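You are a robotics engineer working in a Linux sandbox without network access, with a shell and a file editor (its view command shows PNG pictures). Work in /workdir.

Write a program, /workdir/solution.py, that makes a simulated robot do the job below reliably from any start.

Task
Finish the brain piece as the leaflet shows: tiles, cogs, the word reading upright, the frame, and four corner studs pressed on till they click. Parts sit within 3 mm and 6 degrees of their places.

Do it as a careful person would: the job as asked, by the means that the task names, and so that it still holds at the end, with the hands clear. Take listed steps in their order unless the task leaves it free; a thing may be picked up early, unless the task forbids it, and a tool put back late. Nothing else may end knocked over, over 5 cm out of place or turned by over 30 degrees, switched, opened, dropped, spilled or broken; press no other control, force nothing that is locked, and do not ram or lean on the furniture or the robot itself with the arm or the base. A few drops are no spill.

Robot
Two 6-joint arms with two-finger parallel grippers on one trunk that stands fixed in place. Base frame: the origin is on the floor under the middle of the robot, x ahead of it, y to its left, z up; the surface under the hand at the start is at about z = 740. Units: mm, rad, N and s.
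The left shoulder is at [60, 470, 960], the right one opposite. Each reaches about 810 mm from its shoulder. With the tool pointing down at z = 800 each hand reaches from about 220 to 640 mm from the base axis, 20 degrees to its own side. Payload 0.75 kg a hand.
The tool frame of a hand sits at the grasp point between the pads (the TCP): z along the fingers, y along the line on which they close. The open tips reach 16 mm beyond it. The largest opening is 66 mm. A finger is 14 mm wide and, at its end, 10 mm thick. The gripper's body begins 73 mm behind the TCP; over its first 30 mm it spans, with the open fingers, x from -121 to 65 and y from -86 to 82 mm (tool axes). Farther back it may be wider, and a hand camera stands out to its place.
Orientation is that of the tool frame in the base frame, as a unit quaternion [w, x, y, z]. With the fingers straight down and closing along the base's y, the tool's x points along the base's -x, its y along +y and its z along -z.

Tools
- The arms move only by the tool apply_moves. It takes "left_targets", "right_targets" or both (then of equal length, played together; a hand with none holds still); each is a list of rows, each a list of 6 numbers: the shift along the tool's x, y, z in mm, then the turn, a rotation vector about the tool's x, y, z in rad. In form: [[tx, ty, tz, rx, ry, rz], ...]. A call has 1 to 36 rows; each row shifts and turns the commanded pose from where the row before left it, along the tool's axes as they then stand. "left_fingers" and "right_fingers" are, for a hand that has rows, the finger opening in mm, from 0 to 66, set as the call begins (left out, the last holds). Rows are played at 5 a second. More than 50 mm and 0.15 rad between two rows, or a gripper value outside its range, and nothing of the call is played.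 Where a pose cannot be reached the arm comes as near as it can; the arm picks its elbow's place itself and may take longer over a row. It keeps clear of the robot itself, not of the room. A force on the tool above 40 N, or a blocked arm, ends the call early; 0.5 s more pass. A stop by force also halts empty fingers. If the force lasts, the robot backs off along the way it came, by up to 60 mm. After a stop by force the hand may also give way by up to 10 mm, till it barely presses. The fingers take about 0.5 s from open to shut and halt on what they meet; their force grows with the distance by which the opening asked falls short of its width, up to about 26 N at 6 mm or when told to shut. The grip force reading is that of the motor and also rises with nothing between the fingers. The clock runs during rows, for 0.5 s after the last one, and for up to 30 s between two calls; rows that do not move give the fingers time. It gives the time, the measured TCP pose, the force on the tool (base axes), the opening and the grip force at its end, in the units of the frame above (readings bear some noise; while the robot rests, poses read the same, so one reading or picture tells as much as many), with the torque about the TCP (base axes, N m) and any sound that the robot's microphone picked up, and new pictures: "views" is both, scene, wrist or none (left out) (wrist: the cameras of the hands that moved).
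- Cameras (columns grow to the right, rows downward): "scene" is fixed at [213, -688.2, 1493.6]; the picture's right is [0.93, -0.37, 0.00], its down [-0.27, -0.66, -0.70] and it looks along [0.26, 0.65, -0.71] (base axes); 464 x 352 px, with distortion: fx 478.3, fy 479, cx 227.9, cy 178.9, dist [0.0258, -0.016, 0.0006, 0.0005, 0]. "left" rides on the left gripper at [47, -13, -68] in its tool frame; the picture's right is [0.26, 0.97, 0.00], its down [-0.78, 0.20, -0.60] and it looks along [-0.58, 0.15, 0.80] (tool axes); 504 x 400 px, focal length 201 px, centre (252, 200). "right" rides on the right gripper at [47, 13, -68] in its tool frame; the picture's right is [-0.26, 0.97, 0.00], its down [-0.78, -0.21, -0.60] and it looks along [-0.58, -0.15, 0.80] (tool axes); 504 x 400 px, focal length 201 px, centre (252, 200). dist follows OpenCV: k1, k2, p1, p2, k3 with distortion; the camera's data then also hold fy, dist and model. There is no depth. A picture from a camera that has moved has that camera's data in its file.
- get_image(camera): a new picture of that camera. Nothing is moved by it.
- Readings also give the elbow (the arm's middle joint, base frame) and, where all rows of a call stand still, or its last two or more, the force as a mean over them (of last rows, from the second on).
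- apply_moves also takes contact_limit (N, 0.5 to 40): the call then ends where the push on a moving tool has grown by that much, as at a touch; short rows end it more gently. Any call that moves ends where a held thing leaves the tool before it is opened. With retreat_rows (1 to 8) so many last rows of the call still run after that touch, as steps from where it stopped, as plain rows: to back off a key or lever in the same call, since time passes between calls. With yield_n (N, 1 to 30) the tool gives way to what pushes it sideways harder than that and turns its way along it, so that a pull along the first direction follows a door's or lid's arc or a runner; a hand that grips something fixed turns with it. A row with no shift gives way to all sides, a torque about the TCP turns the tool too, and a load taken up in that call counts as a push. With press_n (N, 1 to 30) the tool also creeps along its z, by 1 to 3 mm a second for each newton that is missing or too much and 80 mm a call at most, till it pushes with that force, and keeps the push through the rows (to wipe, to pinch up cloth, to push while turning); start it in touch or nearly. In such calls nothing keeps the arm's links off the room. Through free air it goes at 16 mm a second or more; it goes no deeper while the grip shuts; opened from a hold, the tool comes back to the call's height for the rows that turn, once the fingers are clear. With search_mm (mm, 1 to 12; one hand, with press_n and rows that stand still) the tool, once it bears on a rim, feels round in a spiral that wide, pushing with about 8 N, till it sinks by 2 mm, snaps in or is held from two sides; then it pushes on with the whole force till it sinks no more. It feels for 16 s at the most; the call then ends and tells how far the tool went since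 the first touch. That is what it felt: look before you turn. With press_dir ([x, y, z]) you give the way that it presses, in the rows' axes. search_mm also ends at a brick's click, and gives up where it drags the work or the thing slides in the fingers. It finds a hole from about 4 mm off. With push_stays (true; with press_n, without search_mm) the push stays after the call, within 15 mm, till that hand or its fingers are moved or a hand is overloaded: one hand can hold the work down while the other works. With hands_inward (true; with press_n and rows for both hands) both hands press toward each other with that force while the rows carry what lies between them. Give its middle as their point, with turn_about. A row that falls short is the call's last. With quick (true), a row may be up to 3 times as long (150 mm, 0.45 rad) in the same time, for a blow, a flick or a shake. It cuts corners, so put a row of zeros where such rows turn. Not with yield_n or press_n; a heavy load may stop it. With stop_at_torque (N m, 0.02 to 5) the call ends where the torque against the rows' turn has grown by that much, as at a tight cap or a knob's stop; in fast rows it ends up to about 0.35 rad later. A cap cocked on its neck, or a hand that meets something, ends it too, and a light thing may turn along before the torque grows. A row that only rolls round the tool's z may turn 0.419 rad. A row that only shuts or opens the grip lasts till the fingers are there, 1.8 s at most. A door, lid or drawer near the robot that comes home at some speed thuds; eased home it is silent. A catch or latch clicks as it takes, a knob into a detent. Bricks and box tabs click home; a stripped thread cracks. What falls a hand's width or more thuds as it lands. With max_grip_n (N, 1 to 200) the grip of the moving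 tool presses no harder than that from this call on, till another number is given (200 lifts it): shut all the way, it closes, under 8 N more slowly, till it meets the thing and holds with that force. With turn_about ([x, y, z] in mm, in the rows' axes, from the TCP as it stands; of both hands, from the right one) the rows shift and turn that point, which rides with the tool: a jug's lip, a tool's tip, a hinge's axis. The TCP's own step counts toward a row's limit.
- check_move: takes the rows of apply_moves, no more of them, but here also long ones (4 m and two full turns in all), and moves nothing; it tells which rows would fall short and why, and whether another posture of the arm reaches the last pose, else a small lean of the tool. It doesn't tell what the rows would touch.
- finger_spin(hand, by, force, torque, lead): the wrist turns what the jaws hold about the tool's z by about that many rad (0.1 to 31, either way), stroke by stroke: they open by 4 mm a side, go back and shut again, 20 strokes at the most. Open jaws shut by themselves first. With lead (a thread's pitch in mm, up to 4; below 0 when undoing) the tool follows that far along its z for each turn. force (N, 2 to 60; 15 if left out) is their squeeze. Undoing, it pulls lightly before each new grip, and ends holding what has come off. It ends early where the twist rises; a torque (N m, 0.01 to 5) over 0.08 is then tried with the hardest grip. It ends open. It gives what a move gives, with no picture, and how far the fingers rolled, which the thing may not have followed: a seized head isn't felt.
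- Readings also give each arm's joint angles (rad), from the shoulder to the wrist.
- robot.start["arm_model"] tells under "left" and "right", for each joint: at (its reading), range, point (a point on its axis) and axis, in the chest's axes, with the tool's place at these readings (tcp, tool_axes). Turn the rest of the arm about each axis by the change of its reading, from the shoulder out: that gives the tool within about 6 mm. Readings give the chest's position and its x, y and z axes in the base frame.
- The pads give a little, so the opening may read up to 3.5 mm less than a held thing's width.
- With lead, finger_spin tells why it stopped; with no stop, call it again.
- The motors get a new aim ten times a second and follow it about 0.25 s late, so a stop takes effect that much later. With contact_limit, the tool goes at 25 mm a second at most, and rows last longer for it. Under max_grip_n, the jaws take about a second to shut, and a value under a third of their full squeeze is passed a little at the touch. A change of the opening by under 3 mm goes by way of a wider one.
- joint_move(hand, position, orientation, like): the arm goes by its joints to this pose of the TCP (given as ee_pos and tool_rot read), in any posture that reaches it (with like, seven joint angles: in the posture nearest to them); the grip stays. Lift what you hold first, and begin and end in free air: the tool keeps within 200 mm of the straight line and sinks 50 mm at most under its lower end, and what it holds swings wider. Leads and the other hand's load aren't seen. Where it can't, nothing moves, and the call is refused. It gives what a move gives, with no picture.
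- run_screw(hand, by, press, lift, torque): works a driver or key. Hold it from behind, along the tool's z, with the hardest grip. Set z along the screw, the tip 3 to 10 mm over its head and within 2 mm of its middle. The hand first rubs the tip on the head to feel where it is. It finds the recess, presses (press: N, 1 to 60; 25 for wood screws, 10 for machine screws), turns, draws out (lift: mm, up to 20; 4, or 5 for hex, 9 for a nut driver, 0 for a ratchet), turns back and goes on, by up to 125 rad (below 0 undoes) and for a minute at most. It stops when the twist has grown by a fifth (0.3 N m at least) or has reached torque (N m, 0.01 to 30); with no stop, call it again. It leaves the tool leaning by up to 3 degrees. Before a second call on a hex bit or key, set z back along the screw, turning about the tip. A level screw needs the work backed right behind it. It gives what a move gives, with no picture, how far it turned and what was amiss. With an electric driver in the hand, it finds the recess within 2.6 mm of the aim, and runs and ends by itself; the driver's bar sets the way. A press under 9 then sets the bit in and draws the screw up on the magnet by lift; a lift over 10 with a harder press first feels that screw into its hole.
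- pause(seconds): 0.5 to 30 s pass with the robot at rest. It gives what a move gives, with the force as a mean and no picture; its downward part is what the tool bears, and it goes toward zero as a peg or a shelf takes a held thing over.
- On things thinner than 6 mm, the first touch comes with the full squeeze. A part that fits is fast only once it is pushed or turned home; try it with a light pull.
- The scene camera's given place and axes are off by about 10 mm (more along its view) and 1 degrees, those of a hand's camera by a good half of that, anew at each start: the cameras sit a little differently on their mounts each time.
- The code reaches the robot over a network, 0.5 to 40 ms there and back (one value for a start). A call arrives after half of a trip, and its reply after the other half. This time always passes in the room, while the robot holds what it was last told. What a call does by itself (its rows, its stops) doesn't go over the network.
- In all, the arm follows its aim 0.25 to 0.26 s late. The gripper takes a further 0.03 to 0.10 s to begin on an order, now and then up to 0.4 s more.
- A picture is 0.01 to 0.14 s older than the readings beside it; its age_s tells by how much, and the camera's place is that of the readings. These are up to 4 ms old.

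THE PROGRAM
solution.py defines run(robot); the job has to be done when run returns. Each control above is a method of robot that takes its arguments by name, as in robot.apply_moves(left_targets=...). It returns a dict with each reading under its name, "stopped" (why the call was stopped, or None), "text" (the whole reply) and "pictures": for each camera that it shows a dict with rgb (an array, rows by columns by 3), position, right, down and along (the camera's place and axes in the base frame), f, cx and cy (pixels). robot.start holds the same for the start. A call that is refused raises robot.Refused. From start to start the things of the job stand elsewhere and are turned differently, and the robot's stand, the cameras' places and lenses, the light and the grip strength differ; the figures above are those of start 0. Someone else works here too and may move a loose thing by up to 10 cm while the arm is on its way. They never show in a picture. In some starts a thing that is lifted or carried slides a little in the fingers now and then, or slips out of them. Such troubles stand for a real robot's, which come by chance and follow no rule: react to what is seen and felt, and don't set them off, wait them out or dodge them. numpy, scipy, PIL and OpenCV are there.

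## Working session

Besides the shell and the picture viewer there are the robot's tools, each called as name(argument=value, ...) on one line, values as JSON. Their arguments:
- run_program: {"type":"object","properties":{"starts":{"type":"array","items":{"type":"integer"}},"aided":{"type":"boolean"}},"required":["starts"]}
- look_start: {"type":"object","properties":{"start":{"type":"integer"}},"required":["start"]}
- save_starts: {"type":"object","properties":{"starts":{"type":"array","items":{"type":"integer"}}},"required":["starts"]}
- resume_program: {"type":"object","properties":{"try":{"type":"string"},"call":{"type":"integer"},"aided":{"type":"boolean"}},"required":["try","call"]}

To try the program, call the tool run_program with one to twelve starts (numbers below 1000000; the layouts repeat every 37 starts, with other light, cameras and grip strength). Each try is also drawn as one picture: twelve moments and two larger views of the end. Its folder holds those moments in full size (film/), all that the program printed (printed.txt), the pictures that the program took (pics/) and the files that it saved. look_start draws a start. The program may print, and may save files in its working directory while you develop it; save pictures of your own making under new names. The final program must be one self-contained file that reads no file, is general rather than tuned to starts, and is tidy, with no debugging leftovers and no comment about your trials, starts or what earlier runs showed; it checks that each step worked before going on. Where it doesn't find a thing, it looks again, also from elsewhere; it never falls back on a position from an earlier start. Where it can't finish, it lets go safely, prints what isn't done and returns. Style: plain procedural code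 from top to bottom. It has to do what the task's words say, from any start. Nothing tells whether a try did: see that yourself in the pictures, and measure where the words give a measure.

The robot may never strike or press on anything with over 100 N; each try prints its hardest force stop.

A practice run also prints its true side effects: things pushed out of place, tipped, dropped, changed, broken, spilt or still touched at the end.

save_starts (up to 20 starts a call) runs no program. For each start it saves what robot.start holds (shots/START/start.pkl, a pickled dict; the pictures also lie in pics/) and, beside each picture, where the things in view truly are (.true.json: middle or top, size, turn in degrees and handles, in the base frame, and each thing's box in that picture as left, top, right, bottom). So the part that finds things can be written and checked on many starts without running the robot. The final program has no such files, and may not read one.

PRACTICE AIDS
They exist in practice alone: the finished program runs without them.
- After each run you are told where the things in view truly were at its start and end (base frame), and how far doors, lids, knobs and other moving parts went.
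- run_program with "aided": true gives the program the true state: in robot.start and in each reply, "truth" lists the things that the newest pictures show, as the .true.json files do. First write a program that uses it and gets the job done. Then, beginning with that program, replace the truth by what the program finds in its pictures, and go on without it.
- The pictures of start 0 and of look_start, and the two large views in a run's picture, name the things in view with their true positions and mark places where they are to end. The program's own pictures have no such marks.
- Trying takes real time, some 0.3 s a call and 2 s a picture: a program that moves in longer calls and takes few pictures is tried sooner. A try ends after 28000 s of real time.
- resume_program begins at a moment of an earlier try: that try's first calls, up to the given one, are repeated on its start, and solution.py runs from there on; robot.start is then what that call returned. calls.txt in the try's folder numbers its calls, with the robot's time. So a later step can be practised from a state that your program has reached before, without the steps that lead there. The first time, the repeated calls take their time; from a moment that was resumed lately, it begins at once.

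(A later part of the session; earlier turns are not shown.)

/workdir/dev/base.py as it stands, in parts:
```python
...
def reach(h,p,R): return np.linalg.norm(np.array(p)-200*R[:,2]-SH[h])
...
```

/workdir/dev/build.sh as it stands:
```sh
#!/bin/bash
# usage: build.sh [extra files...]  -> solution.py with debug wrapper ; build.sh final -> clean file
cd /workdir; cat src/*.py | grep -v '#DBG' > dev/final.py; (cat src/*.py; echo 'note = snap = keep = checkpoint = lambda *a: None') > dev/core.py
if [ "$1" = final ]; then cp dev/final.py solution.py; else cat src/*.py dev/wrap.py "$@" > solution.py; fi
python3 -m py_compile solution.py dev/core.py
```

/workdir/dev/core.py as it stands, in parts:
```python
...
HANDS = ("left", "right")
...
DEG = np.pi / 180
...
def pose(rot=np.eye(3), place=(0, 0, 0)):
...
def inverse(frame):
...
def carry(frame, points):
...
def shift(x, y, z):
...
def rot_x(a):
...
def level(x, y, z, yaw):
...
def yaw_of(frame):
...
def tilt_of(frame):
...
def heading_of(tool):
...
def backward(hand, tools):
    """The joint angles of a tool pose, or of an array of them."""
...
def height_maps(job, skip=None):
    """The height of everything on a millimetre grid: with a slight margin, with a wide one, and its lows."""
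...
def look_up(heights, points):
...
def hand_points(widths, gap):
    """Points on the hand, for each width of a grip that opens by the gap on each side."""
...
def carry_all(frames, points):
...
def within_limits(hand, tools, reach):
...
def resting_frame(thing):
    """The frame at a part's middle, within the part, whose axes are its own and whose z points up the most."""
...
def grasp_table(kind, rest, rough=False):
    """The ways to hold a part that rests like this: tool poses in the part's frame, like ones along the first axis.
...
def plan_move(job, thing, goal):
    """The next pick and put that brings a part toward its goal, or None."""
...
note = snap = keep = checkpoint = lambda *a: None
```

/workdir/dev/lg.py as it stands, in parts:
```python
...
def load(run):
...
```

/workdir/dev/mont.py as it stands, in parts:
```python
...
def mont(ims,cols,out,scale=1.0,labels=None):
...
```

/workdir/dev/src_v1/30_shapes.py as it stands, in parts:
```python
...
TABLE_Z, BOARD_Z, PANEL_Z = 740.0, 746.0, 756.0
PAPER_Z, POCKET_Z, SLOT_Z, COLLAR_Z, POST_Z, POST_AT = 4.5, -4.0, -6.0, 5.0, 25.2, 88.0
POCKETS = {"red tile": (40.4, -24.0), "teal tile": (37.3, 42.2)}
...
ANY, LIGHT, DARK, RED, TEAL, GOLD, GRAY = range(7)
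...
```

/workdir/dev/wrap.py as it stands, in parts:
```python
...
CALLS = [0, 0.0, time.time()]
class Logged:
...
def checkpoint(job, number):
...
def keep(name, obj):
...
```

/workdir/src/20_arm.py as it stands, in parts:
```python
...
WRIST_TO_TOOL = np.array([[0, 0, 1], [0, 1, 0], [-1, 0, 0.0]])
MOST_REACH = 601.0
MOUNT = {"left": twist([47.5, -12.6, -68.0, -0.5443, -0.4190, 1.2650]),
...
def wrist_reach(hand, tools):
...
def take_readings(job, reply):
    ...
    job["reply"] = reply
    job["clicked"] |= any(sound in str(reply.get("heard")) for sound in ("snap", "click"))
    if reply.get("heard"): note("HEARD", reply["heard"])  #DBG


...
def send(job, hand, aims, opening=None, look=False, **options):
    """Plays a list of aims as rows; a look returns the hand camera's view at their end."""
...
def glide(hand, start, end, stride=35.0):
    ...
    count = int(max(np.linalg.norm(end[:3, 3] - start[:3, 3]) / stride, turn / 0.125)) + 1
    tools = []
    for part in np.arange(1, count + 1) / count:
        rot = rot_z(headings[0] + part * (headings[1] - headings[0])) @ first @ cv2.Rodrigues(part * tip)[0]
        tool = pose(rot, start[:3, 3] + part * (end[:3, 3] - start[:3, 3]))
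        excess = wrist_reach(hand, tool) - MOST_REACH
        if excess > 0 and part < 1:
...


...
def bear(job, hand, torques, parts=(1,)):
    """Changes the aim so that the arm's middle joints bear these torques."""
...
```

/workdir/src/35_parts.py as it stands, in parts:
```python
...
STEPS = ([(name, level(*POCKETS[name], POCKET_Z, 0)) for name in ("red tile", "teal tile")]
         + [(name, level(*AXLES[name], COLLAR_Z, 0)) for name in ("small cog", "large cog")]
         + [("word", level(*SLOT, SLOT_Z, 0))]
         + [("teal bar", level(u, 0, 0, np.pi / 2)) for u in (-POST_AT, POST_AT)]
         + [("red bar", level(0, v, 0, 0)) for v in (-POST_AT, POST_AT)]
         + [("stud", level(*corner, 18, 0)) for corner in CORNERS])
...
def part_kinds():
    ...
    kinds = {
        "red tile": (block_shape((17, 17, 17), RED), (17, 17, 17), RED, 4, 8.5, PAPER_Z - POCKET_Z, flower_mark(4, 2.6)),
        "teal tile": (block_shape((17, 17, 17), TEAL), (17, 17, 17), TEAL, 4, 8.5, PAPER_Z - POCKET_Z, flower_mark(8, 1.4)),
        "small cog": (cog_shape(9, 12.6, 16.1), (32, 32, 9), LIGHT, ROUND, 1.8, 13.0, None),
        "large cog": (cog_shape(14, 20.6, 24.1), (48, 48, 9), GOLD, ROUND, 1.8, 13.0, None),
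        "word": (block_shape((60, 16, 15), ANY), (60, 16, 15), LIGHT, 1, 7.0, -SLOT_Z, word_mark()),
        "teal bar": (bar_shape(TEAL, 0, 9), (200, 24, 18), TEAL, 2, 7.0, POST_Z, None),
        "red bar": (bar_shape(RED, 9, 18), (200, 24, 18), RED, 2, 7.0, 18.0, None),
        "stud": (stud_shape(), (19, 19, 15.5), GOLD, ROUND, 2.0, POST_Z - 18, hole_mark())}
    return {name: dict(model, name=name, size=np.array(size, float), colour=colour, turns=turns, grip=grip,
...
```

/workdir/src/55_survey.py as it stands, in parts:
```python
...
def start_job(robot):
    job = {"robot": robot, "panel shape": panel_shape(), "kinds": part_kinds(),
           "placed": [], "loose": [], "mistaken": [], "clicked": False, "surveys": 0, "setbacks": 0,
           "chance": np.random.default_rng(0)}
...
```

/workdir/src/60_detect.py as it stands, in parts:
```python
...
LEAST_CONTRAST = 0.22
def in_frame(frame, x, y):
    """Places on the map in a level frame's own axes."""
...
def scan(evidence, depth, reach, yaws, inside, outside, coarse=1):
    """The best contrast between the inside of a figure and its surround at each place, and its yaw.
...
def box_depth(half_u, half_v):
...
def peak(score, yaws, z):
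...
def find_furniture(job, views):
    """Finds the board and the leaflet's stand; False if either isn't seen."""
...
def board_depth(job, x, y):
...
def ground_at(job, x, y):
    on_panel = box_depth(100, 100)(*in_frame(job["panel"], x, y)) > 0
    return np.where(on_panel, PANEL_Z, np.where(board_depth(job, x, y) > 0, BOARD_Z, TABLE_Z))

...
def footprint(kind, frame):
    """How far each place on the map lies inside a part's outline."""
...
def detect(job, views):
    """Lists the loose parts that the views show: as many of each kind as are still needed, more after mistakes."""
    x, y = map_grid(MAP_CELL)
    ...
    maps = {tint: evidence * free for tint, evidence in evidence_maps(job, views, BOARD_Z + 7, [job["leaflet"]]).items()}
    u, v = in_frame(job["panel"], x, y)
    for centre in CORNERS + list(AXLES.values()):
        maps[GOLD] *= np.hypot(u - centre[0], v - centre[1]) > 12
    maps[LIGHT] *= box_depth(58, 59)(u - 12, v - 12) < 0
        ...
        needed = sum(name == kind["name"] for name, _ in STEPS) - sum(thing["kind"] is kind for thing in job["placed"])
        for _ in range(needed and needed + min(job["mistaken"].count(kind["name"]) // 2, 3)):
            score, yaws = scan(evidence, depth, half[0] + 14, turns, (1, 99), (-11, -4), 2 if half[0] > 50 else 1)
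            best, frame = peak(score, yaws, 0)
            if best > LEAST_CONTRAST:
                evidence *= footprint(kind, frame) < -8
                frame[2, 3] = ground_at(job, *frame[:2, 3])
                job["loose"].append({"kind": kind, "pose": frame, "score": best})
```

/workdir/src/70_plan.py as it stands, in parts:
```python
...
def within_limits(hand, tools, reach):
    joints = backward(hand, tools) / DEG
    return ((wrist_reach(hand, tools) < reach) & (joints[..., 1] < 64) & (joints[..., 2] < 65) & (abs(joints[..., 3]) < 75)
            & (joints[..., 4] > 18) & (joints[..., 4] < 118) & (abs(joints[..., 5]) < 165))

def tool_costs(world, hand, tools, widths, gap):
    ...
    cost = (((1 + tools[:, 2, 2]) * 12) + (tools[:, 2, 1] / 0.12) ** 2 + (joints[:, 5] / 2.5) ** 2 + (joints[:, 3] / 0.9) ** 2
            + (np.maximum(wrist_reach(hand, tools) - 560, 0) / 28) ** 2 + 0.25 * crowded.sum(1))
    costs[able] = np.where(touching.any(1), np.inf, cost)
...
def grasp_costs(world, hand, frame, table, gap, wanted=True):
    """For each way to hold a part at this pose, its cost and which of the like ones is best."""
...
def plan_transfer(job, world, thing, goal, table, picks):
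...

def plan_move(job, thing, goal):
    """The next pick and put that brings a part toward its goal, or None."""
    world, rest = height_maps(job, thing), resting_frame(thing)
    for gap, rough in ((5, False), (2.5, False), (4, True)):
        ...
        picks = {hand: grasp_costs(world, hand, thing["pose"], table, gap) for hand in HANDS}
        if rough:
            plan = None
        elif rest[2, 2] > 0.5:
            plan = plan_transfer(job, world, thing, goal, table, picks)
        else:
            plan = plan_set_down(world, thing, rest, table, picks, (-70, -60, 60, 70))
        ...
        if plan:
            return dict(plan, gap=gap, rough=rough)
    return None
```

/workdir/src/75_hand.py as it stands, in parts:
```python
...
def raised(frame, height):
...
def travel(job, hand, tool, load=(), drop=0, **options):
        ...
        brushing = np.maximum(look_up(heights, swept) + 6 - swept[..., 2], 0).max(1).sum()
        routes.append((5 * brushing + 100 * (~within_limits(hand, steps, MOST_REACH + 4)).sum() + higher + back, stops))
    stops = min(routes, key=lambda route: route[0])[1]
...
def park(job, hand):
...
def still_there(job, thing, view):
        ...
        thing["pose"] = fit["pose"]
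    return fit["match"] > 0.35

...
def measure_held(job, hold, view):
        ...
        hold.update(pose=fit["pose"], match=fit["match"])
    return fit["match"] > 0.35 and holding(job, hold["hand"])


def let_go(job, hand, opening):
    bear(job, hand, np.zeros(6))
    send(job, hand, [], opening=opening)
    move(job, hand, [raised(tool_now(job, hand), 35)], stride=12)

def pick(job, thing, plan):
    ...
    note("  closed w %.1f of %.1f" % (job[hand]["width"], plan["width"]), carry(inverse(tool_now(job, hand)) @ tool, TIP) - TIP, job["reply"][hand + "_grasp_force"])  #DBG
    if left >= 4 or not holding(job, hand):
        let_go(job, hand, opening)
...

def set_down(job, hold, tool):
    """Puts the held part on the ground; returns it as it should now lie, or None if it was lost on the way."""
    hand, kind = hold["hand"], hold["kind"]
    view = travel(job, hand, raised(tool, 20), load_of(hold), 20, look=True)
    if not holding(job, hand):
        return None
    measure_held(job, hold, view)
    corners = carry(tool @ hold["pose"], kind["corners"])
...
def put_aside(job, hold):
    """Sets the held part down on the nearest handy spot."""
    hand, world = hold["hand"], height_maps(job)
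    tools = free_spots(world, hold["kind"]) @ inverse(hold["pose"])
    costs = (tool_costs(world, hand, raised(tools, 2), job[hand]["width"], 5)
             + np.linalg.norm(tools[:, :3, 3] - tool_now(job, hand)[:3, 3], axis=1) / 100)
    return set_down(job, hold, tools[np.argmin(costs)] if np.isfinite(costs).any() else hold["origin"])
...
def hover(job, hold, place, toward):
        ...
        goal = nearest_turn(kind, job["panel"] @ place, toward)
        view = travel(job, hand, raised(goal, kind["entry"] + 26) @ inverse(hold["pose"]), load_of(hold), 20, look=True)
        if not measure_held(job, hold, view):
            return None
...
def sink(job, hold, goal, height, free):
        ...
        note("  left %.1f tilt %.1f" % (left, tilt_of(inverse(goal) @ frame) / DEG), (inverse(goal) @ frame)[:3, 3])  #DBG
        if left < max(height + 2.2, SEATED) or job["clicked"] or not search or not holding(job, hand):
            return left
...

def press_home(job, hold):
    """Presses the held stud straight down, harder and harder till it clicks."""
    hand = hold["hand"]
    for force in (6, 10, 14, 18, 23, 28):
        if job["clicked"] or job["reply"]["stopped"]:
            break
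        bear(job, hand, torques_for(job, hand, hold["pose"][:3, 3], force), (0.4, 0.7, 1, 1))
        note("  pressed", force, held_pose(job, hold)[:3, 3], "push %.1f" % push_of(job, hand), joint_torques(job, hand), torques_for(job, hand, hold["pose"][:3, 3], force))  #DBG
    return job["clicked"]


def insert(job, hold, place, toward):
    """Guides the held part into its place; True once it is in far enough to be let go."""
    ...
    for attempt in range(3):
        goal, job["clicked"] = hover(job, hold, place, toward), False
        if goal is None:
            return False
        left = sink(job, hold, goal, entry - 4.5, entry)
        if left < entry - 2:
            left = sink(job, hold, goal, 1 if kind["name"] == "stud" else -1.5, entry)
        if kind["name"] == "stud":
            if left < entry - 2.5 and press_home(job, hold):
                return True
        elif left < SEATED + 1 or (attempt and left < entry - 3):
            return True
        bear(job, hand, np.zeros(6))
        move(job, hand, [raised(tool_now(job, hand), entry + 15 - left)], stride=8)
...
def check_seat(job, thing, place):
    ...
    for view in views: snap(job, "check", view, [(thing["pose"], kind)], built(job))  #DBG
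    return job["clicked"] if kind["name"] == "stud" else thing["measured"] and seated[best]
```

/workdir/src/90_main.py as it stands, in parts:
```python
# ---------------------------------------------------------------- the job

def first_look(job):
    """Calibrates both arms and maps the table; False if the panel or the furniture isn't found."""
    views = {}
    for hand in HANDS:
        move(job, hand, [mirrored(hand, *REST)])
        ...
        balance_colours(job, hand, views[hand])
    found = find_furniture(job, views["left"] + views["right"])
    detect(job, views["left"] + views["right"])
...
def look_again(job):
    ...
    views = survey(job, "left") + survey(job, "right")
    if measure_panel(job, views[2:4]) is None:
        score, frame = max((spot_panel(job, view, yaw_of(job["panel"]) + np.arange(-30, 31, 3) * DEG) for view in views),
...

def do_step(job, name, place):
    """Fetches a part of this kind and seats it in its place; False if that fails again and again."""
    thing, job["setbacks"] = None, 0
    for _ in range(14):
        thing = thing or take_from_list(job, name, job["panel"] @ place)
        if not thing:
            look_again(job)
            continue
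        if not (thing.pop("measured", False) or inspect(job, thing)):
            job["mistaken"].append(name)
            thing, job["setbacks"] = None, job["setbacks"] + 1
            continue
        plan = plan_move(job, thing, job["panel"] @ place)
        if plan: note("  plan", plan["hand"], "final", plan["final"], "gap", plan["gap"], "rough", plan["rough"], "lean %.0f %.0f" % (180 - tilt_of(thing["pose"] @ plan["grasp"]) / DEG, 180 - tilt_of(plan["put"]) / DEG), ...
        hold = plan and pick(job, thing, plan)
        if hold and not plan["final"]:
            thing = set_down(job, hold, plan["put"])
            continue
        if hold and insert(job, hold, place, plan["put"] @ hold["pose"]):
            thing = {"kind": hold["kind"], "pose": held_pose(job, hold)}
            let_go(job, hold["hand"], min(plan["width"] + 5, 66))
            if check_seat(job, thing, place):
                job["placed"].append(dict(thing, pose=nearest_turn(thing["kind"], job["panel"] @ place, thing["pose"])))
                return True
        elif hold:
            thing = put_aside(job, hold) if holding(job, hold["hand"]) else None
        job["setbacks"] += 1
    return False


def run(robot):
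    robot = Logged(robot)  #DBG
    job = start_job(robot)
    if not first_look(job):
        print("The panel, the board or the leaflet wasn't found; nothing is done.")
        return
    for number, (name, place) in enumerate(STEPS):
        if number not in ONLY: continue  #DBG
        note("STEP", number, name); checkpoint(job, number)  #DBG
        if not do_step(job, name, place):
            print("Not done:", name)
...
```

```bash
cd /workdir; python3 - <<'EOF'
def sub(p,*pairs):
    s=open(p).read()
    for a,b in pairs:
        assert s.count(a)==1,(p,a,s.count(a)); s=s.replace(a,b)
    open(p,'w').write(s)
sub('src/30_shapes.py',("4.5, -4.0, -6.0, 5.0, 25.2, 88.0","4.5, -3.1, -5.3, 5.0, 25.2, 88.0"))
sub('src/35_parts.py',("RED, 4, 8.5,","RED, 4, 9.0,"),("TEAL, 4, 8.5,","TEAL, 4, 9.0,"),("LIGHT, 1, 7.0,","LIGHT, 1, 8.0,"),("ROUND, 2.0, POST_Z","ROUND, 3.5, POST_Z"))
sub('src/20_arm.py',('''    job["clicked"] |= any(sound in str(reply.get("heard")) for sound in ("snap", "click"))
''','''    job["clicks"] += str(reply.get("heard")).count("snap") - str(reply.get("heard")).count("pop")
'''),
('''    tools = []
    for part in np.arange(1, count + 1) / count:''','''    tools, most = [], max(wrist_reach(hand, start), wrist_reach(hand, end), EASY_REACH)
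    for part in np.arange(1, count + 1) / count:'''),
("wrist_reach(hand, tool) - MOST_REACH","wrist_reach(hand, tool) - most"),
("MOST_REACH = 601.0","EASY_REACH, MOST_REACH = 565.0, 604.0"))
sub('src/55_survey.py',('"mistaken": [], "clicked": False,','"missed": [], "clicks": 0,'))
sub('src/60_detect.py',('''    """Lists the loose parts that the views show: as many of each kind as are still needed, more after mistakes."""''',
'''    """Lists the loose parts that the views show, as many of each kind as are still needed."""'''),
('''        for _ in range(needed and needed + min(job["mistaken"].count(kind["name"]) // 2, 3)):
            score, yaws = scan(evidence, depth, half[0] + 14, turns, (1, 99), (-11, -4), 2 if half[0] > 50 else 1)
            best, frame = peak(score, yaws, 0)
            if best > LEAST_CONTRAST:
                evidence *= footprint(kind, frame) < -8
''','''        trust = np.prod([1 - 0.3 * (footprint(kind, thing["pose"]) > -10) for thing in job["missed"] if thing["kind"] is kind], 0)
        for _ in range(needed):
            score, yaws = scan(evidence, depth, half[0] + 14, turns, (1, 99), (-11, -4), 2 if half[0] > 50 else 1)
            best, frame = peak(score * (score > LEAST_CONTRAST) * trust, yaws, 0)
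            if best > 0:
                evidence *= footprint(kind, frame) < -8
                maps[LIGHT] *= footprint(kind, frame) < -4
'''),
('''    on_panel = box_depth(100, 100)(*in_frame(job["panel"], x, y)) > 0
    return np.where(on_panel, PANEL_Z, np.where(board_depth(job, x, y) > 0, BOARD_Z, TABLE_Z))''',
'''    u, v = in_frame(job["panel"], x, y)
    return np.select([box_depth(51, 53)(u - 12, v - 12) > 0, box_depth(100, 100)(u, v) > 0, board_depth(job, x, y) > 0],
                     [PANEL_Z + PAPER_Z, PANEL_Z, BOARD_Z], TABLE_Z)'''))
sub('src/75_hand.py',("MOST_REACH + 4)","MOST_REACH)"),
('''def let_go(job, hand, opening):
    bear(job, hand, np.zeros(6))
    send(job, hand, [], opening=opening)
''','''def let_go(job, hand, opening, relax=True):
    if relax:
        bear(job, hand, np.zeros(6))
    send(job, hand, [], opening=opening)
'''),
('''    if left >= 4 or not holding(job, hand):''','''    if left >= 4 or not holding(job, hand) or job[hand]["width"] > plan["width"] + 3:'''),
('''left < max(height + 2.2, SEATED) or job["clicked"] or not search''','''left < max(height + 2.2, SEATED) or not search'''),
('''    """Presses the held stud straight down, harder and harder till it clicks."""
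    hand = hold["hand"]
    for force in (6, 10, 14, 18, 23, 28):
        if job["clicked"] or job["reply"]["stopped"]:
            break
''','''    """Presses the held stud straight down, harder and harder till it clicks."""
    hand = hold["hand"]
    for force in (6, 10, 14, 19):
'''),
('''    return job["clicked"]


def insert''','''        if clicked(job) or job["reply"]["stopped"]:
            break


def insert'''),
('''def press_home(job, hold):''','''def clicked(job):
    """Whether the stud in work has clicked home and not popped off again."""
    return job["clicks"] > job["clicks before"]


def press_home(job, hold):'''),
('''        goal, job["clicked"] = hover(job, hold, place, toward), False
''','''        goal = hover(job, hold, place, toward)
'''),
('''        if left < entry - 2:
            left = sink(job, hold, goal, 1 if kind["name"] == "stud" else -1.5, entry)
        if kind["name"] == "stud":
            if left < entry - 2.5 and press_home(job, hold):
                return True
        elif left < SEATED + 1 or (attempt and left < entry - 3):
            return True
''','''        if left < entry - 2 and entry > 10:
            left = sink(job, hold, goal, 0, entry)
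        if left < entry - 2.5 and kind["name"] == "stud":
            press_home(job, hold)
        if left < entry - 2.5 and (left < SEATED + 1 or attempt or "bar" not in kind["name"]):
            return True
        if not holding(job, hand):
            return False
'''),
('''return job["clicked"] if kind''','''return clicked(job) if kind'''))
s=open('src/90_main.py').read(); a=s.index('def do_step')
s=s[:a]+'''def do_step(job, name, place):
    """Fetches a part of this kind and seats it in its place; False if that fails again and again."""
    thing = None
    job.update({"setbacks": 0, "missed": [], "clicks before": job["clicks"]})
    for _ in range(MOST_ROUNDS):
        thing = thing or take_from_list(job, name, job["panel"] @ place)
        if not thing:
            look_again(job)
            continue
        spotted = dict(thing)
        plan = (thing.pop("measured", False) or inspect(job, thing)) and plan_move(job, thing, job["panel"] @ place)
        if plan: note("  plan", plan["hand"], "final", plan["final"], "gap", plan["gap"], "rough", plan["rough"], "lean %.0f %.0f" % (180 - tilt_of(thing["pose"] @ plan["grasp"]) / DEG, 180 - tilt_of(plan["put"]) / DEG), "reach %.0f %.0f" % (wrist_reach(plan["hand"], thing["pose"] @ plan["grasp"]), wrist_reach(plan["hand"], plan["put"])), plan["put"][:3, 3])  #DBG
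        if plan is None: note("  NO PLAN"); keep("noplan%d.pkl" % CALLS[0], ({k: v for k, v in job.items() if k not in ("robot", "reply")}, thing, place))  #DBG
        hold = plan and pick(job, thing, plan)
        if not plan:
            job["missed"].append(spotted)
            thing, job["loose"] = None, []
        elif hold and not plan["final"]:
            thing = set_down(job, hold, plan["put"])
            continue
        elif hold and insert(job, hold, place, plan["put"] @ hold["pose"]):
            thing = {"kind": hold["kind"], "pose": held_pose(job, hold)}
            let_go(job, hold["hand"], plan["width"] + (14 if name == "stud" else 5), relax=name != "stud")
            if check_seat(job, thing, place):
                job["placed"].append(dict(thing, pose=nearest_turn(thing["kind"], job["panel"] @ place, thing["pose"])))
                return True
        elif hold:
            thing = put_aside(job, hold)
        job["setbacks"] += 1
        note("  SETBACK", job["setbacks"])  #DBG
    return False


def run(robot):
    robot = Logged(robot)  #DBG
    job = start_job(robot)
    if first_look(job):
        for name, place in STEPS:
            note("STEP", len(job["placed"]), name); checkpoint(job, len(job["placed"]))  #DBG
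            if not do_step(job, name, place):
                break
        for hand in HANDS:
            park(job, hand)
    for name, _ in STEPS[len(job["placed"]):]:
        print("Not done:", name)
    note("END", job["clicks"], *(np.round(job[hand]["band"] * 1e3).tolist() for hand in HANDS), [job[hand]["drag"] for hand in HANDS])  #DBG
'''
s=s.replace('''# ---------------------------------------------------------------- the job

''','''# ---------------------------------------------------------------- the job

MOST_ROUNDS = 20


''')
s=s.replace('''    found = find_furniture(''','''    keep("survey0.pkl", [{k: v for k, v in view.items() if k != "rgb"} for view in views["left"] + views["right"]])  #DBG
    found = find_furniture(''')
s=s.replace('''    if measure_panel(job, views[2:4]) is None:''','''    keep("survey%d.pkl" % job["surveys"], [{k: v for k, v in view.items() if k != "rgb"} for view in views])  #DBG
    if measure_panel(job, views[2:4]) is None:''')
open('src/90_main.py','w').write(s)
sub('src/75_hand.py',('''    """Puts the held part on the ground; returns it as it should now lie, or None if it was lost on the way."""
    hand, kind = hold["hand"], hold["kind"]
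    view = travel(job, hand, raised(tool, 20), load_of(hold), 20, look=True)
    if not holding(job, hand):
        return None
''','''    """Puts the held part on the ground; returns it as it should now lie."""
    hand, kind = hold["hand"], hold["kind"]
    view = travel(job, hand, raised(tool, 20), load_of(hold), 20, look=True)
    if not holding(job, hand):
        return fallen(job, hold)
'''),
('''def set_down(job''','''def fallen(job, hold):
    """The part that has slipped from the fingers, as it may lie below them."""
    frame = held_pose(job, hold)
    note("  FALLEN", frame[:3, 3])  #DBG
    return {"kind": hold["kind"], "pose": level(*frame[:2, 3], ground_at(job, *frame[:2, 3]), yaw_of(frame))}


def set_down(job'''),
('''    hand, world = hold["hand"], height_maps(job)
''','''    hand, world = hold["hand"], height_maps(job)
    if not holding(job, hand):
        return fallen(job, hold)
'''))
EOF
sed -i "s/note = snap = keep = checkpoint = lambda \*a: None/note = snap = keep = checkpoint = lambda *a: None; CALLS = [0]/" dev/build.sh; dev/build.sh; cat dev/p1.py
```

```text
import sys,pickle,time; sys.path.insert(0,'dev'); from core import *
np.set_printoptions(suppress=True,linewidth=200,precision=1)
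T=pickle.load(open('dev/truth0.pkl','rb'))
NAME={'red flower tile':'red tile','teal flower tile':'teal tile','small cog':'small cog','large cog':'large cog','word block':'word','teal frame bar':'teal bar','red frame bar':'red bar','corner stud':'stud'}
K=part_kinds(); PS=panel_shape()
def mk(S):
    p=[t for t in T[S] if 'panel' in t['name']][0]; b=[t for t in T[S] if 'board' in t['name']][0]
    job={'kinds':K,'panel shape':PS,'panel':level(*p['centre'][:2],756,p['yaw']*DEG),'placed':[],'loose':[]}
    B=level(*b['centre'][:2],740,(b['yaw']+90)*DEG); job['board']=B,shape([], [box_corners((-160, -390, -5), (160, 390, 6))])
    stand = [[x, y, z] for y in (-212.0, 212.0) for x, z in ((-5, 0), (-5, 6), (128, 268), (200, 268), (200, 0))]
    job['leaflet']=B@shift(176,0,0),shape([],[np.array(stand)])
    for t in T[S]:
        if t['name'] in NAME:
            k=K[NAME[t['name']]]; c=np.array(t['centre'],float); R=rot_z(t['yaw']*DEG)
            if t['tilt']>60: R=R@rot_x(t['tilt']*DEG)
            elif t['tilt']>2: c[2]=746+k['size'][2]/2
            else: c[2]=t['foot_top_z'][0]+k['size'][2]/2
            job['loose'].append({'kind':k,'pose':pose(R,c)@shift(0,0,-k['size'][2]/2)})
    return job
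for S in map(int,sys.argv[1:]) if len(sys.argv)>1 else range(37):
    job=mk(S); line=[]; t0=time.time()
    for name,g in STEPS:
        goal=job['panel']@g
        th=min((t for t in job['loose'] if t['kind']['name']==name),key=lambda t:np.linalg.norm(t['pose'][:2,3]-goal[:2,3])); s=''
        for n in range(6):
            pl=plan_move(job,th,goal)
            if not pl: s+='FAIL%s'%th['pose'][:2,3]; break
            tool=th['pose']@pl['grasp']; s+='%s%d'%(pl['hand'][0],round(np.degrees(np.arctan2(-tool[2,0],-tool[2,2]))))+'R'*pl['rough']+'g'*(pl['gap']<3)
            th['pose']=pl['put']@inverse(pl['grasp'])
            if pl['final']: break
            r=resting_frame(th); f=th['pose']@r; th['pose']=level(*f[:2,3],ground_at(job,*f[:2,3])+(abs(r[:3,:3]).T@th['kind']['size'])[2]/2,yaw_of(f))@inverse(r); s+='>(%d,%d)'%tuple(f[:2,3])
        job['loose']=[t for t in job['loose'] if t is not th]; th['pose']=goal; job['placed'].append(th); line.append(s)
    print(S,' '.join(line),'%.0fs'%(time.time()-t0),flush=True)
```

```bash
cd /workdir; python3 - <<'EOF'
def sub(p,*pairs):
    s=open(p).read()
    for a,b in pairs:
        assert s.count(a)==1,(p,a,s.count(a)); s=s.replace(a,b)
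    open(p,'w').write(s)
sub('dev/p1.py',("'placed':[],'loose':[]}","'placed':[],'loose':[],'setbacks':0,'chance':np.random.default_rng(0)}"),("for S in map(int,sys.argv[1:]) if len(sys.argv)>1 else range(37):","for S in map(int,sys.argv[1:]) if __name__=='__main__' else []:"))
sub('src/75_hand.py',('''    view = travel(job, hand, raised(tool, 20), load_of(hold), 20, look=True)
    if not holding''','''    view = holding(job, hand) and travel(job, hand, raised(tool, 20), load_of(hold), 20, look=True)
    if not holding'''),
('''        view = travel(job, hand, raised(goal, kind["entry"] + 26) @ inverse(hold["pose"]), load_of(hold), 20, look=True)
        if not measure_held(job, hold, view):''','''        tool = raised(goal, kind["entry"] + 26) @ inverse(hold["pose"])
        view = holding(job, hand) and travel(job, hand, tool, load_of(hold), 20, look=True)
        if not (holding(job, hand) and measure_held(job, hold, view)):'''),
('''    return fit["match"] > 0.35 and holding(job, hold["hand"])''','''    return fit["match"] > 0.35'''))
EOF
dev/build.sh; export OMP_NUM_THREADS=1 OPENBLAS_NUM_THREADS=1; (python3 dev/p1.py $(seq 0 2 36) > dev/p1a.txt 2>&1 &  python3 dev/p1.py $(seq 1 2 36) > dev/p1b.txt 2>&1; wait); sort -n dev/p1a.txt dev/p1b.txt | cut -c1-200
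```

```text
0 r15g>(494,-408)r-30>(482,-408)r0 r25 r10 l5 r10 l5 l0>(302,0)r0 r0 r10 l0 l20 r0 r5 8s
1 r0 r5 r20 l5 r-10 l5 l0>(302,-72)r0 r0 r10 l0 r35 r0 l0>(302,0)r5 7s
2 r10 l-20 r35 l0 l45R>(398,216)l-10 l0 l15 r0 r40 l0 l5 r5 r20 7s
3 r15 l15 r15 l15 r45 l0>(302,-48)r10 l0 r10>(302,-47)l0 r0 r35>(350,120)l20 r10 l15 l45>(482,408)l15 22s
4 r5 l-25 l25 l0 r10 l0 l0>(434,216)l30 r0 r25 l0 l10 r0 r15 6s
5 r0 l-25>(302,48)r5 l10 l5 l20 l5 l0>(302,0)r0 r0 r10 l0 r35 r0 r5 6s
6 r15 l0>(302,72)r10 r15 l5 r40>(482,-360)r-10 l5 l10>(302,-144)r0 r0 r10 l5 l20 r0 r5 11s
7 r-15 r10 r0 l50 r45 l0>(302,0)r0 l5 r10 r0 r0 r0 r45R>(410,-216)r35 l0 6s
8 r5 l10 l0 l0 l-10 l0 l0 r0 r15R>(422,-216)r15 l0 l20 r0 l25 7s
9 r0 l35 r20 l5 l30>(386,192)l10 l-5 l0>(302,0)r0 r0 r25 l0 l20 r0 r10 11s
10 l10 l0 r0 r25 l20 l0>(230,96)r0 l0 r0 r10 r0 r0 l15 l0 6s
11 r10 l20 r40 l0 l20>(386,216)l10 l0 l-30 r0 r40 l0 l15 l10 l35 5s
12 r0 l25 r30 l0 r-10 l0 l5>(254,-120)r0 r0 r10 l0 l5 r0 r5 6s
13 r35 r-30 r20 l5 r-10 l5 l0>(302,0)r0 r0 r10 l15 l30 r0 r5 6s
14 r25 l5 l35 l0 l-20 l0 l5 r10 r25>(302,96)l5 l0 l25 r5 r30 5s
15 r10 r-25 r-30 l5 r-30>(506,-336)r10 l5 l0>(350,0)r0 r0 r10R>(470,-288)r0g>(470,-288)r0g>(470,-288)r0g>(470,-288)r0g>(470,-288)r0g>(470,-288) l35 r35R>(410,-216)r0>(350,-24)l20 r0 r20 31s
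16 r10 l15 r20 l0 FAIL[630.  18.] l10 l0 r0>(350,-192)l30 r0 l20 r15 l0 r0 14s
17 r0 l-20 l0 l0 r-10 l0 l0>(254,0)r0 r0 r10 l0 l5 r0 r30 5s
18 r10 l5 r15 l0 r20 l15R>(422,216)l10 l0 r0>(302,-192)l25 r0 l5 r15 r15 r0 14s
19 r0 r30 r20 l15 l30 l10 l0>(350,-24)r0 r0 r35 l0 l35 r0 r10 8s
20 r0 l20 l30 l0 l10 l0 l0>(254,0)r0 r0 r10 l0 r25>(254,120)l5 l15 r10 7s
21 r10 l-20 r35 l0 l45>(446,216)l10 l0 l10 r0 r40 l15 l5 r0 r20 5s
22 r15 l10 r40 l0 l-10 l5 l0 r10R>(410,-216)r0>(374,-168)l20 r0 l0 l25 l0 r0 20s
23 r0 r30R>(422,-240)r0 r0 l10 l25 l10 l0>(254,0)r0 r0 r5 l0 r20 r0 r0 6s
24 r40 l0 r50 l0 r50>(386,-96)l20 l10R>(470,336)l10 l0 r0>(350,-120)l10 r20 l5 r30 l5 l5 10s
25 r0 r5 r40 l5 r-10 l5 l0>(302,0)r0 r0 r10 l35 r35 r20 l0>(302,0)r5 7s
26 r0 r5 r10 l5 r25 l5 l5>(302,-120)r0 r0 r10 l0 l20 r0 r5 5s
27 r0 l45R>(410,216)l0>(302,0)r0 r5 l15 r-10 l10 l0>(302,96)r5 r0 r5 r0 r25 r0 r15 9s
28 l10 l20 r35 l10 l20>(518,336)l10 l0 l-30 r0 r40 l40>(374,216)l-15>(386,216)l0 r10>(302,-24)l5 r10 l35 8s
29 r-15 l5 r0 l20 l35 l10>(530,24)r25 l0 r15 r0 l35 r0 l0 l0 8s
30 r20 l10 r0 l15 r25 l0 l-30 r5 r0 r0 l40>(302,144)l0g>(314,144)l-15>(326,144)l0 r20 l25 8s
31 r0 l35 r0 l40 r-15 l10 l0>(350,72)r5 r0 r0 r0 l5 r0 r15 5s
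32 r5 l0>(302,48)r5 r15 l5 l30 l5 l0>(302,0)r0 r0 r10 l10 l40 r0 r5 6s
33 l10 l20 r15 l0 r-5 l0 l0>(254,0)r0 r0 r10 l0 r35 r0 r5 5s
34 r0 l0>(302,24)r5 r15 l5 l40 l5 l0>(302,-48)r0 r0 r10 l0 l20 r0 r15 10s
35 r0 l0>(350,0)r0 l45R>(410,216)l0>(362,24)r5 l40 r-10 r0 l15 r0 r0 r20 r0 l15 l0>(302,0)r0 8s
36 r0 l20 l0 l0 l20 l0 l35 r0 r10 l0 l25 r0 r-25 4s
```

```bash
cd /workdir; cat > dev/p2.py <<'EOF'
import sys; sys.path.insert(0,'dev'); from p1 import *
from mont import mont
def draw(job):
    w=height_maps(job)['near']; im=np.uint8(np.clip((w-735)*6,0,255)); im=cv2.applyColorMap(im[::-1,::-1][100:,130:-130],cv2.COLORMAP_VIRIDIS); return im
ims=[]
for S in map(int,sys.argv[1:]):
    job=mk(S); ims.append(draw(job)); print(S,[(t['name'][:9],t['centre'][:2],t['yaw']) for t in T[S]])
mont(ims,1,'dev/a.png',1,sys.argv[1:])
EOF
python3 dev/p2.py 15 16
```

```text
15 [('mounted b', [502.0, 0.0], -90.0), ('teal flow', [343.0, 2.0], 100.0), ('red flowe', [548.0, -190.0], -90.0), ('large cog', [569.0, 216.0], 171.0), ('small cog', [377.0, -256.0], 113.0), ('word bloc', [722.0, -323.0], 26.0), ('teal fram', [470.0, 288.0], -172.0), ('red frame', [607.0, -245.0], -90.0), ('teal fram', [524.0, 445.0], 149.0), ('red frame', [665.0, -245.0], -90.0), ('corner st', [644.0, 97.0], 76.0), ('corner st', [628.0, -83.0], -119.0), ('corner st', [440.0, -260.0], -52.0), ('corner st', [383.0, -142.0], 146.0), ('gray proj', [542.0, 0.0], -90.0)]
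16 [('mounted b', [414.0, 25.0], -178.0), ('teal flow', [602.0, 176.0], -120.0), ('red flowe', [340.0, -192.0], 21.0), ('large cog', [538.0, 385.0], 82.0), ('small cog', [479.0, -376.0], -148.0), ('word bloc', [630.0, 18.0], 71.0), ('teal fram', [472.0, 245.0], 0.0), ('red frame', [557.0, -295.0], -90.0), ('teal fram', [472.0, 300.0], 0.0), ('red frame', [615.0, -295.0], -90.0), ('corner st', [565.0, 78.0], 19.0), ('corner st', [318.0, 223.0], 124.0), ('corner st', [390.0, -323.0], -179.0), ('corner st', [303.0, -129.0], 109.0), ('gray proj', [492.0, -50.0], -90.0), ('brain pie', [762.0, -50.0], -90.0)]
```

View /workdir/dev/a.png

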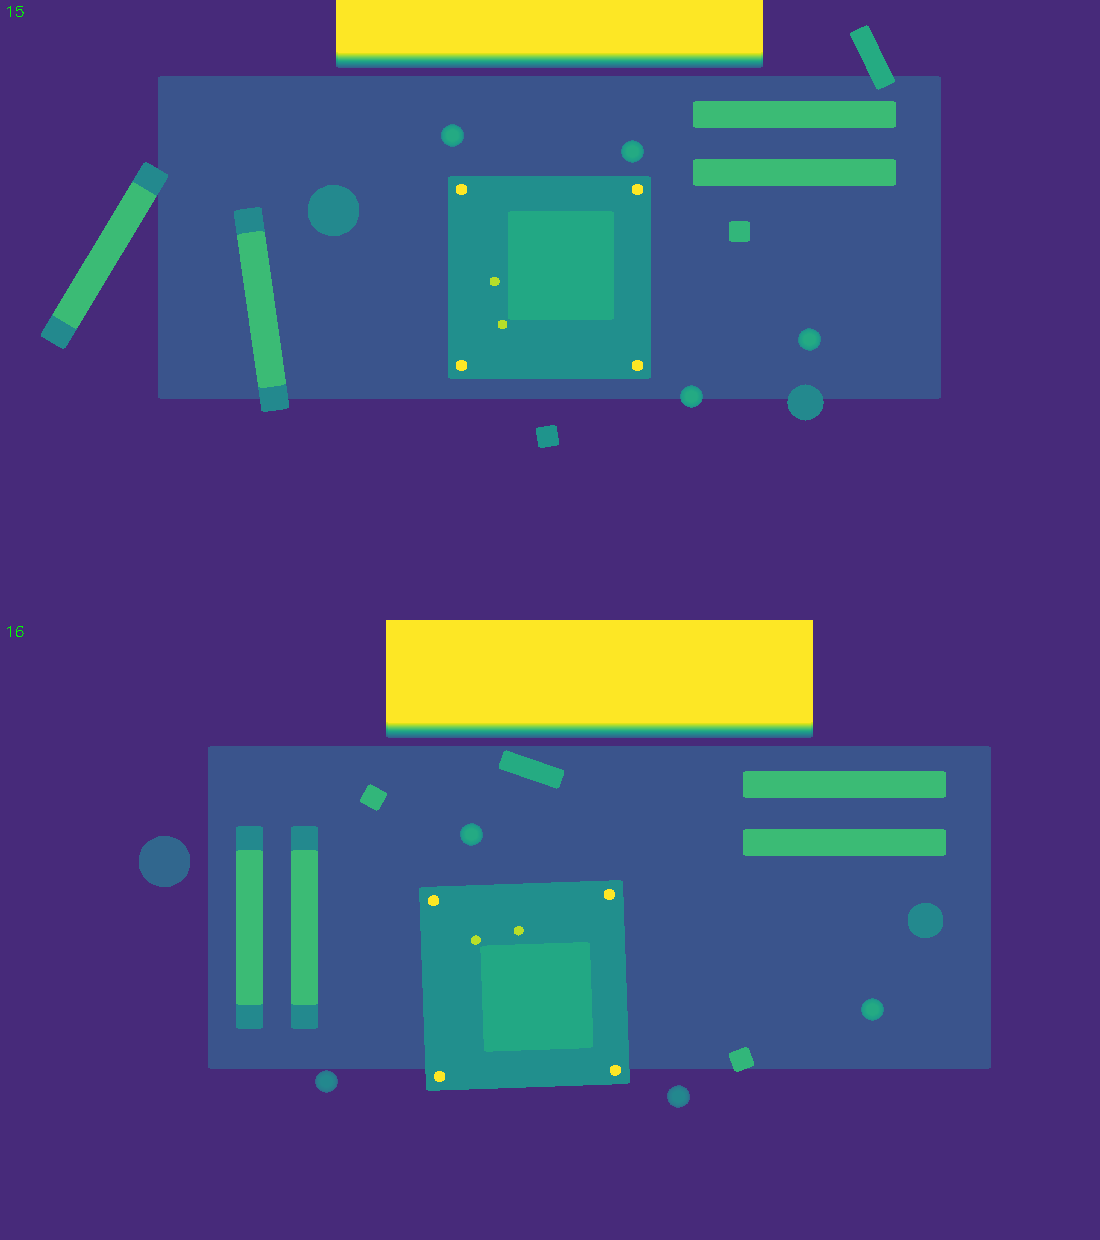

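```bash
cd /workdir; cat > dev/p3.py <<'EOF'
import sys; sys.path.insert(0,'dev'); from p1 import *
print([(S,)+tuple(int(v) for v in (*[t for t in T[S] if 'panel' in t['name']][0]['centre'][:2],[t for t in T[S] if 'panel' in t['name']][0]['yaw'])) for S in range(37)])
job=mk(16); th=[t for t in job['loose'] if t['kind']['name']=='word'][0]
job['loose']=[t for t in job['loose'] if 'tile' not in t['kind']['name'] and 'cog' not in t['kind']['name']]
world=height_maps(job,th)
for rough in (False,True):
  tb=grasp_table(th['kind'],resting_frame(th),rough)
  for hand in HANDS:
    tools=(th['pose']@tb['tools'])[0]; ok=within_limits(hand,tools,596); print(rough,hand,len(tools),ok.sum(),wrist_reach(hand,tools).min())
    pts=carry_all(tools[ok],hand_points(tb['width'][ok],2.5)); d=pts[...,2]-look_up(world['near'],pts)
    for i in np.argsort(-d.min(1))[:5]: print('   ',np.degrees([tb['lean'][ok][i],heading_of(tools[ok][i])]),tb['width'][ok][i].round(),d[i].min().round(1),pts[i,d[i].argmin()],hand_points(tb['width'][ok][i],2.5)[d[i].argmin()],wrist_reach(hand,tools[ok][i]).round())
EOF
python3 dev/p3.py
```

```text
[(0, 452, -50, -90), (1, 452, -50, -90), (2, 452, 50, -90), (3, 462, -8, 164), (4, 446, 19, -90), (5, 452, -50, -90), (6, 452, -50, -90), (7, 459, -57, 77), (8, 400, 60, -98), (9, 452, 0, -90), (10, 353, -75, 87), (11, 452, 50, -90), (12, 402, 0, -90), (13, 452, -50, -90), (14, 452, 100, -90), (15, 502, 0, -90), (16, 414, 25, -178), (17, 402, 0, -90), (18, 393, 25, 179), (19, 502, -50, -90), (20, 402, 0, -90), (21, 452, 50, -90), (22, 402, 47, -179), (23, 402, -100, -90), (24, 463, 90, -179), (25, 452, -50, -90), (26, 452, -50, -90), (27, 452, -100, -90), (28, 452, 50, -90), (29, 391, 0, 94), (30, 360, -69, -4), (31, 391, -138, -1), (32, 452, -50, -90), (33, 402, 0,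 -90), (34, 452, -50, -90), (35, 444, -133, 175), (36, 402, 0, -90)]
False left 272 0 579.0029692060751
False right 272 0 607.0380902701054
True left 4996 0 579.0029692060751
True right 4996 0 578.0665700713344
```

```bash
cd /workdir; python3 - <<'EOF'
import pickle,numpy as np
s=pickle.load(open('shots/0/start.pkl','rb')); m=s['arm_model']['right']
for k,v in m.items():
    print(k, [(np.round(np.degrees(j['range']))) for j in v] if k=='joints' else v)
EOF
cat >> dev/p3.py <<'EOF'
for hand in HANDS:
    tools=(th['pose']@tb['tools'])[0]; r=wrist_reach(hand,tools); ok=r<598; J=backward(hand,tools[ok])/DEG
    for i in np.argsort(J[:,1])[:4]: print(hand,J[i],r[ok][i].round(),tb['lean'][ok][i]/DEG)
EOF
python3 dev/p3.py | tail -8
```

```text
at [0.59603, 0.16301, 0.0, 1.40028, -0.00035, 1.59052, 0.59394]
range [[-3.05433, 3.05433], [-1.81514, 1.22173], [0.0, 0.0], [0.03491, 3.10669], [-3.05433, 3.05433], [-1.8326, 2.19911], [-3.05433, 3.05433]]
point [[60.0, -470.0, -48.1], [60.0, -470.0, 0.0], [60.0, -470.0, 0.0], [148.9, -409.7, 286.4], [314.4, -297.4, 287.9], [397.2, -241.3, 288.6], [396.2, -242.1, 183.9]]
axis [[0.0, 0.0, 1.0], [-0.5613, 0.8276, 0.0], [0.0, 0.0, 0.0], [-0.5613, 0.8276, 0.0], [0.8276, 0.5613, 0.0076], [-0.5613, 0.8276, -0.0003], [-0.0099, -0.007, -0.9999]]
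slides [False, False, False, False, False, False, False]
tcp [395.3, -242.7, 88.9]
tool_axes [[-1.0, -0.0012, 0.0091], [-0.0013, 1.0, -0.007], [-0.0091, -0.007, -0.9999]]
left [-41.1  66.6 -45.2  22.5  25.3 -42.4] 580.0 45.0
left [-41.1  67.  -45.3  22.7  25.1 -42.6] 580.0 45.0
left [-43.8  67.4 -44.4  45.1  27.  -58.4] 579.0 50.0
left [-43.8  67.8 -44.6  45.4  26.8 -58.7] 579.0 50.0
right [ 39.7  67.1 -43.8   3.4  16.7  -4. ] 578.0 50.0
right [ 39.7  67.5 -44.    3.4  16.5  -4.1] 578.0 50.0
right [ 40.5  68.1 -47.1  -3.4  21.3 -20.4] 583.0 45.0
right [ 40.5  68.5 -47.3  -3.4  21.1 -20.4] 583.0 45.0
```

```bash
cd /workdir; cat > dev/sub.py <<'EOF'
def sub(p,*pairs):
    s=open('/workdir/'+p).read()
    for a,b in pairs:
        assert s.count(a)==1,(p,a,s.count(a)); s=s.replace(a,b)
    open('/workdir/'+p,'w').write(s)
EOF
python3 - <<'EOF'
import sys; sys.path.insert(0,'dev'); from sub import sub
sub('src/70_plan.py',
("(joints[..., 1] < 64) & (joints[..., 2] < 65)","(joints[..., 1] < 68.3) & (joints[..., 2] < 65)"),
("(joints[..., 4] > 18)","(joints[..., 4] > 15)"),
('''            + (np.maximum(wrist_reach(hand, tools) - 560, 0) / 28) ** 2 + 0.25 * crowded.sum(1))''',
'''            + (np.maximum(wrist_reach(hand, tools) - 560, 0) / 22) ** 2 + (np.maximum(joints[:, 1] / DEG - 62, 0) / 3) ** 2
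            + 0.25 * crowded.sum(1))'''),
('''def plan_move(job, thing, goal):
    """The next pick and put that brings a part toward its goal, or None."""
''','''def easiest_approach(job, world, place, table, rolls):
    """The place, rolled a little about its long axis where that brings it within easier reach."""
    places = [place @ pose(rot_x(roll), (0, 0, 12 * abs(roll))) for roll in rolls]
    costs = [min((grasp_costs(world, hand, shift(0, 0, 1.5) @ job["panel"] @ other, table, 2.5)[0] + table["cost"]).min()
                 for hand in HANDS) + (roll / 0.08) ** 2 for other, roll in zip(places, rolls)]
    return places[np.argmin(costs)]


def plan_move(job, thing, place):
    """The next pick and put that brings a part toward its place on the panel, or None."""
'''),
('''            plan = plan_transfer(job, world, thing, goal, table, picks)
''','''            if "bar" in thing["kind"]["name"] and gap == 5:
                place = easiest_approach(job, world, place, table, np.array([0, -3, 3, -5, 5]) * DEG)
            plan = plan_transfer(job, world, thing, job["panel"] @ place, table, picks)
'''),
("return dict(plan, gap=gap, rough=rough)","return dict(plan, gap=gap, rough=rough, place=place)"))
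sub('src/90_main.py',('plan_move(job, thing, job["panel"] @ place)','plan_move(job, thing, place)'),('insert(job, hold, place, plan','insert(job, hold, plan["place"], plan'),
('"rough", plan["rough"],','"rough", plan["rough"], "tip %.0f" % (tilt_of(plan["place"]) / DEG),'))
sub('dev/p1.py',("plan_move(job,th,goal)","plan_move(job,th,g)"),("+'R'*pl['rough']","+'R'*pl['rough']+('T%d'%round(tilt_of(pl['place'])/DEG))*bool(tilt_of(pl['place'])>0.01)+('!%d'%max(wrist_reach(pl['hand'],tool),wrist_reach(pl['hand'],pl['put'])))*bool(max(wrist_reach(pl['hand'],tool),wrist_reach(pl['hand'],pl['put']))>585)"),
("job={'kinds'","SL=float(__import__('os').environ.get('SL',0)); p=dict(p,centre=np.add(p['centre'],[SL,0,0]))\n    job={'kinds'"))
EOF
dev/build.sh; export OMP_NUM_THREADS=1 OPENBLAS_NUM_THREADS=1 SL=8; (python3 dev/p1.py $(seq 0 2 36) > dev/p1a.txt 2>&1 &  python3 dev/p1.py $(seq 1 2 36) > dev/p1b.txt 2>&1; wait); sort -n dev/p1a.txt dev/p1b.txt | cut -c1-200 | sed 's/([-0-9,]*)//g'
```

```text
0 r15g>r-30>r0 r25 r15 l10 r15 l5 l0>r0 r0 r15 l0 l25 r0 r10 8s
1 r0 r10 r20 l10 r-10 l5 l0>r0 r0 r15 l0 r35 r0 l0>r10 8s
2 r15 l-20 r35 l0 r45>r10 l0 l15 r0 r45 l0 l10 r5 r20 5s
3 r15 l15 r20 l-20 r40 l0>r15 l0 r10>l0 r0 r45!586 r10 l15 l45>l15 12s
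4 r5 l-30 l25 l0 r10 l-5 l0>l30!585 r0 r30!585 l0 l10 r0 r15 7s
5 r0 l30>r10 l15 l10 l20 l5 l0>r0 r0 r15 l0 r35 r0 r10 7s
6 r15 l0>r10 r15 l10 r40>r-10 l5 l10>r0 r0 r15 l5 l20 r0 r10 13s
7 r-15 r10 r0 l50 r35!585 l0>r0 l5 r10 r5 r40R!586>r0 r0 l35 r15 8s
8 r10 l10 l0 l0 l-10 l0 l5 r0 r15R!587>r20 l0 l20 r0 l25 9s
9 r5 l40 r20!587 l5 l30>l10 l-5 l0>r0 r0 r25T3 l0 l25 r0 r15 9s
10 l10 l5 r0 r25 l20 l0>r0 l0 r0 r10 r0 r0 l15 l0 7s
11 r15 l-25 r40 l0 l-20>l10 l0 l10!593 r0 r45 l0 l20 l10 l35 6s
12 r0 l25 r30 l0 r-10 l0 l5>r0 r0 r15 l0 l5 r0 r5 7s
13 r35 r35 r20 l10 r-10 l5 l0>r0 r0 r15 l15 l35 r0 r10 7s
14 r25 l-10 l35 l0 l20 l0 l5 r10 r25>l5 l0 l20R>l5 r5 r35 7s
15 r15 r30 r-30 l5 r-30>r10 l5 l0>r0 r5 r10RT5!586>r0T5>r40T5!590 l35 FAIL[628. -83.] r0 r20!590 17s
16 r15 l15 r20 l5 l50>l-10 l10!587 l0 r0>l30 r0 l20 r15 l0 r0 10s
17 r0 l-25 l0 l0 r-10 l0 l0>r0 r0 r15 l0 l5 r0 r30 7s
18 r10 l5 r20 l0 r20 l15R>l10 l0 r0>l25 r0 l15 r15 r20 r0 10s
19 r5 r30 r20 l15 l-30 l10T3 l0>r0 r0 r30T3!586 l5 l35 r0 r15 10s
20 r0 l25 l30 l0 l10 l0 l0>r0 r0 r10 l0 r15R>l30 l15 r10 8s
21 r15 l-25 r35 l0 l45>l10 l0 l15 r0 r45 l15 l10 r0 r25 6s
22 r15 l15 r40 l0 l-10 l10 l0 r30!587>l10 r0 l0 l30 l0 r0 6s
23 r0 r-30!588 r0 l15 l25 l10 l0>r0 r0 r5 l0 r20 r0 r0 7s
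24 r40 l5 r50 l5 r45>l20 l10R!586>l10!590 l0 r0>l10 r25 l5 l35 l5 l5 11s
25 r0 r10 r40 l10 r-10 l5 l0>r0 r0 r15 l35 r35 r20 l0>r10 8s
26 r0 r10 r15 l10 r30 l5 l5>r0 r0 r15 l0 l20 r0 r10 7s
27 r0 l40R>l0>r0 r5 l20 r-10 l10!588 l0>r5 r0 r5 r0 r30 r0 r15 9s
28 l10 l25 r35 l15 l15!592 l0 l-30 r0 r45 l40>l-20>l0 r10>l10 r10 l35 9s
29 r-20 l5 r0 l25 l30!585 l0>r40 l0 r20 r5 l35 r0 l5 l0 7s
30 r20 l15 r0 l20 r25 l0 l-30 r5 r0 r0 l40>l0g>l-15>l0 r20 l25 9s
31 r0 l35!585 r0 l45 r-15 l10 l0>r5 r0 r0 r0 l5 r0 r15 7s
32 r5 l0>r10 r15 l10 l30 l5 l0>r0 r0 r15 l10 l40 r0 r10 7s
33 l15 l-20 r15 l0 r-10 l0 l0>r0 r0 r15 l0 r40 r0 r5 7s
34 r0 l0>r10 r15 l10 l35!585 l5 l0>r0 r0 r15 l0 l20 r0 r20 7s
35 r0 l0>r0 r45 l40 r10 r0 l15 r0 r0 r20 r0 l15 r45 5s
36 r0 l25 l0 l0 l20 l0 l30!587 r0 r10 l0 l25 r0 r-25 4s
```

```bash
cd /workdir; python3 - <<'EOF'
import sys; sys.path.insert(0,'dev'); from sub import sub
sub('src/70_plan.py',
('''    """The next pick and put that brings a part toward its place on the panel, or None."""''',
'''    """The next pick and put that brings a part toward its place on the panel (without one: to a handy spot), or None."""'''),
("        if rough:\n            plan = None","        if rough or place is None:\n            plan = None"))
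sub('src/90_main.py',
('''def do_step(job''','''def make_room(job):
    """Moves aside those studs that would be hard to get at once the frame stands."""
    frame = [{"kind": job["kinds"][name], "pose": job["panel"] @ place} for name, place in STEPS if "bar" in name]
    for thing in [thing for thing in job["loose"] if thing["kind"]["name"] == "stud"]:
        later = plan_move(dict(job, placed=job["placed"] + frame), thing, STEPS[-1][1])
        near = np.abs(carry(inverse(job["panel"]), thing["pose"][:3, 3])).max() < 170
        if near and (not later or later["rough"]) and inspect(job, thing):
            plan = plan_move(job, thing, None)
            note("  MAKE ROOM", bool(plan))  #DBG
            hold = plan and pick(job, thing, plan)
            if hold:
                thing.update(set_down(job, hold, plan["put"]))


def do_step(job'''),
('''            if not do_step(job, name, place):
                break
''','''            if not do_step(job, name, place):
                break
            if name == "word":
                make_room(job)
'''))
EOF
dev/build.sh; (while true; do free -m | awk 'NR==2{print $3}'; sleep 60; done > dev/mem.txt 2>&1 &) ; echo started
```

```text
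started
```

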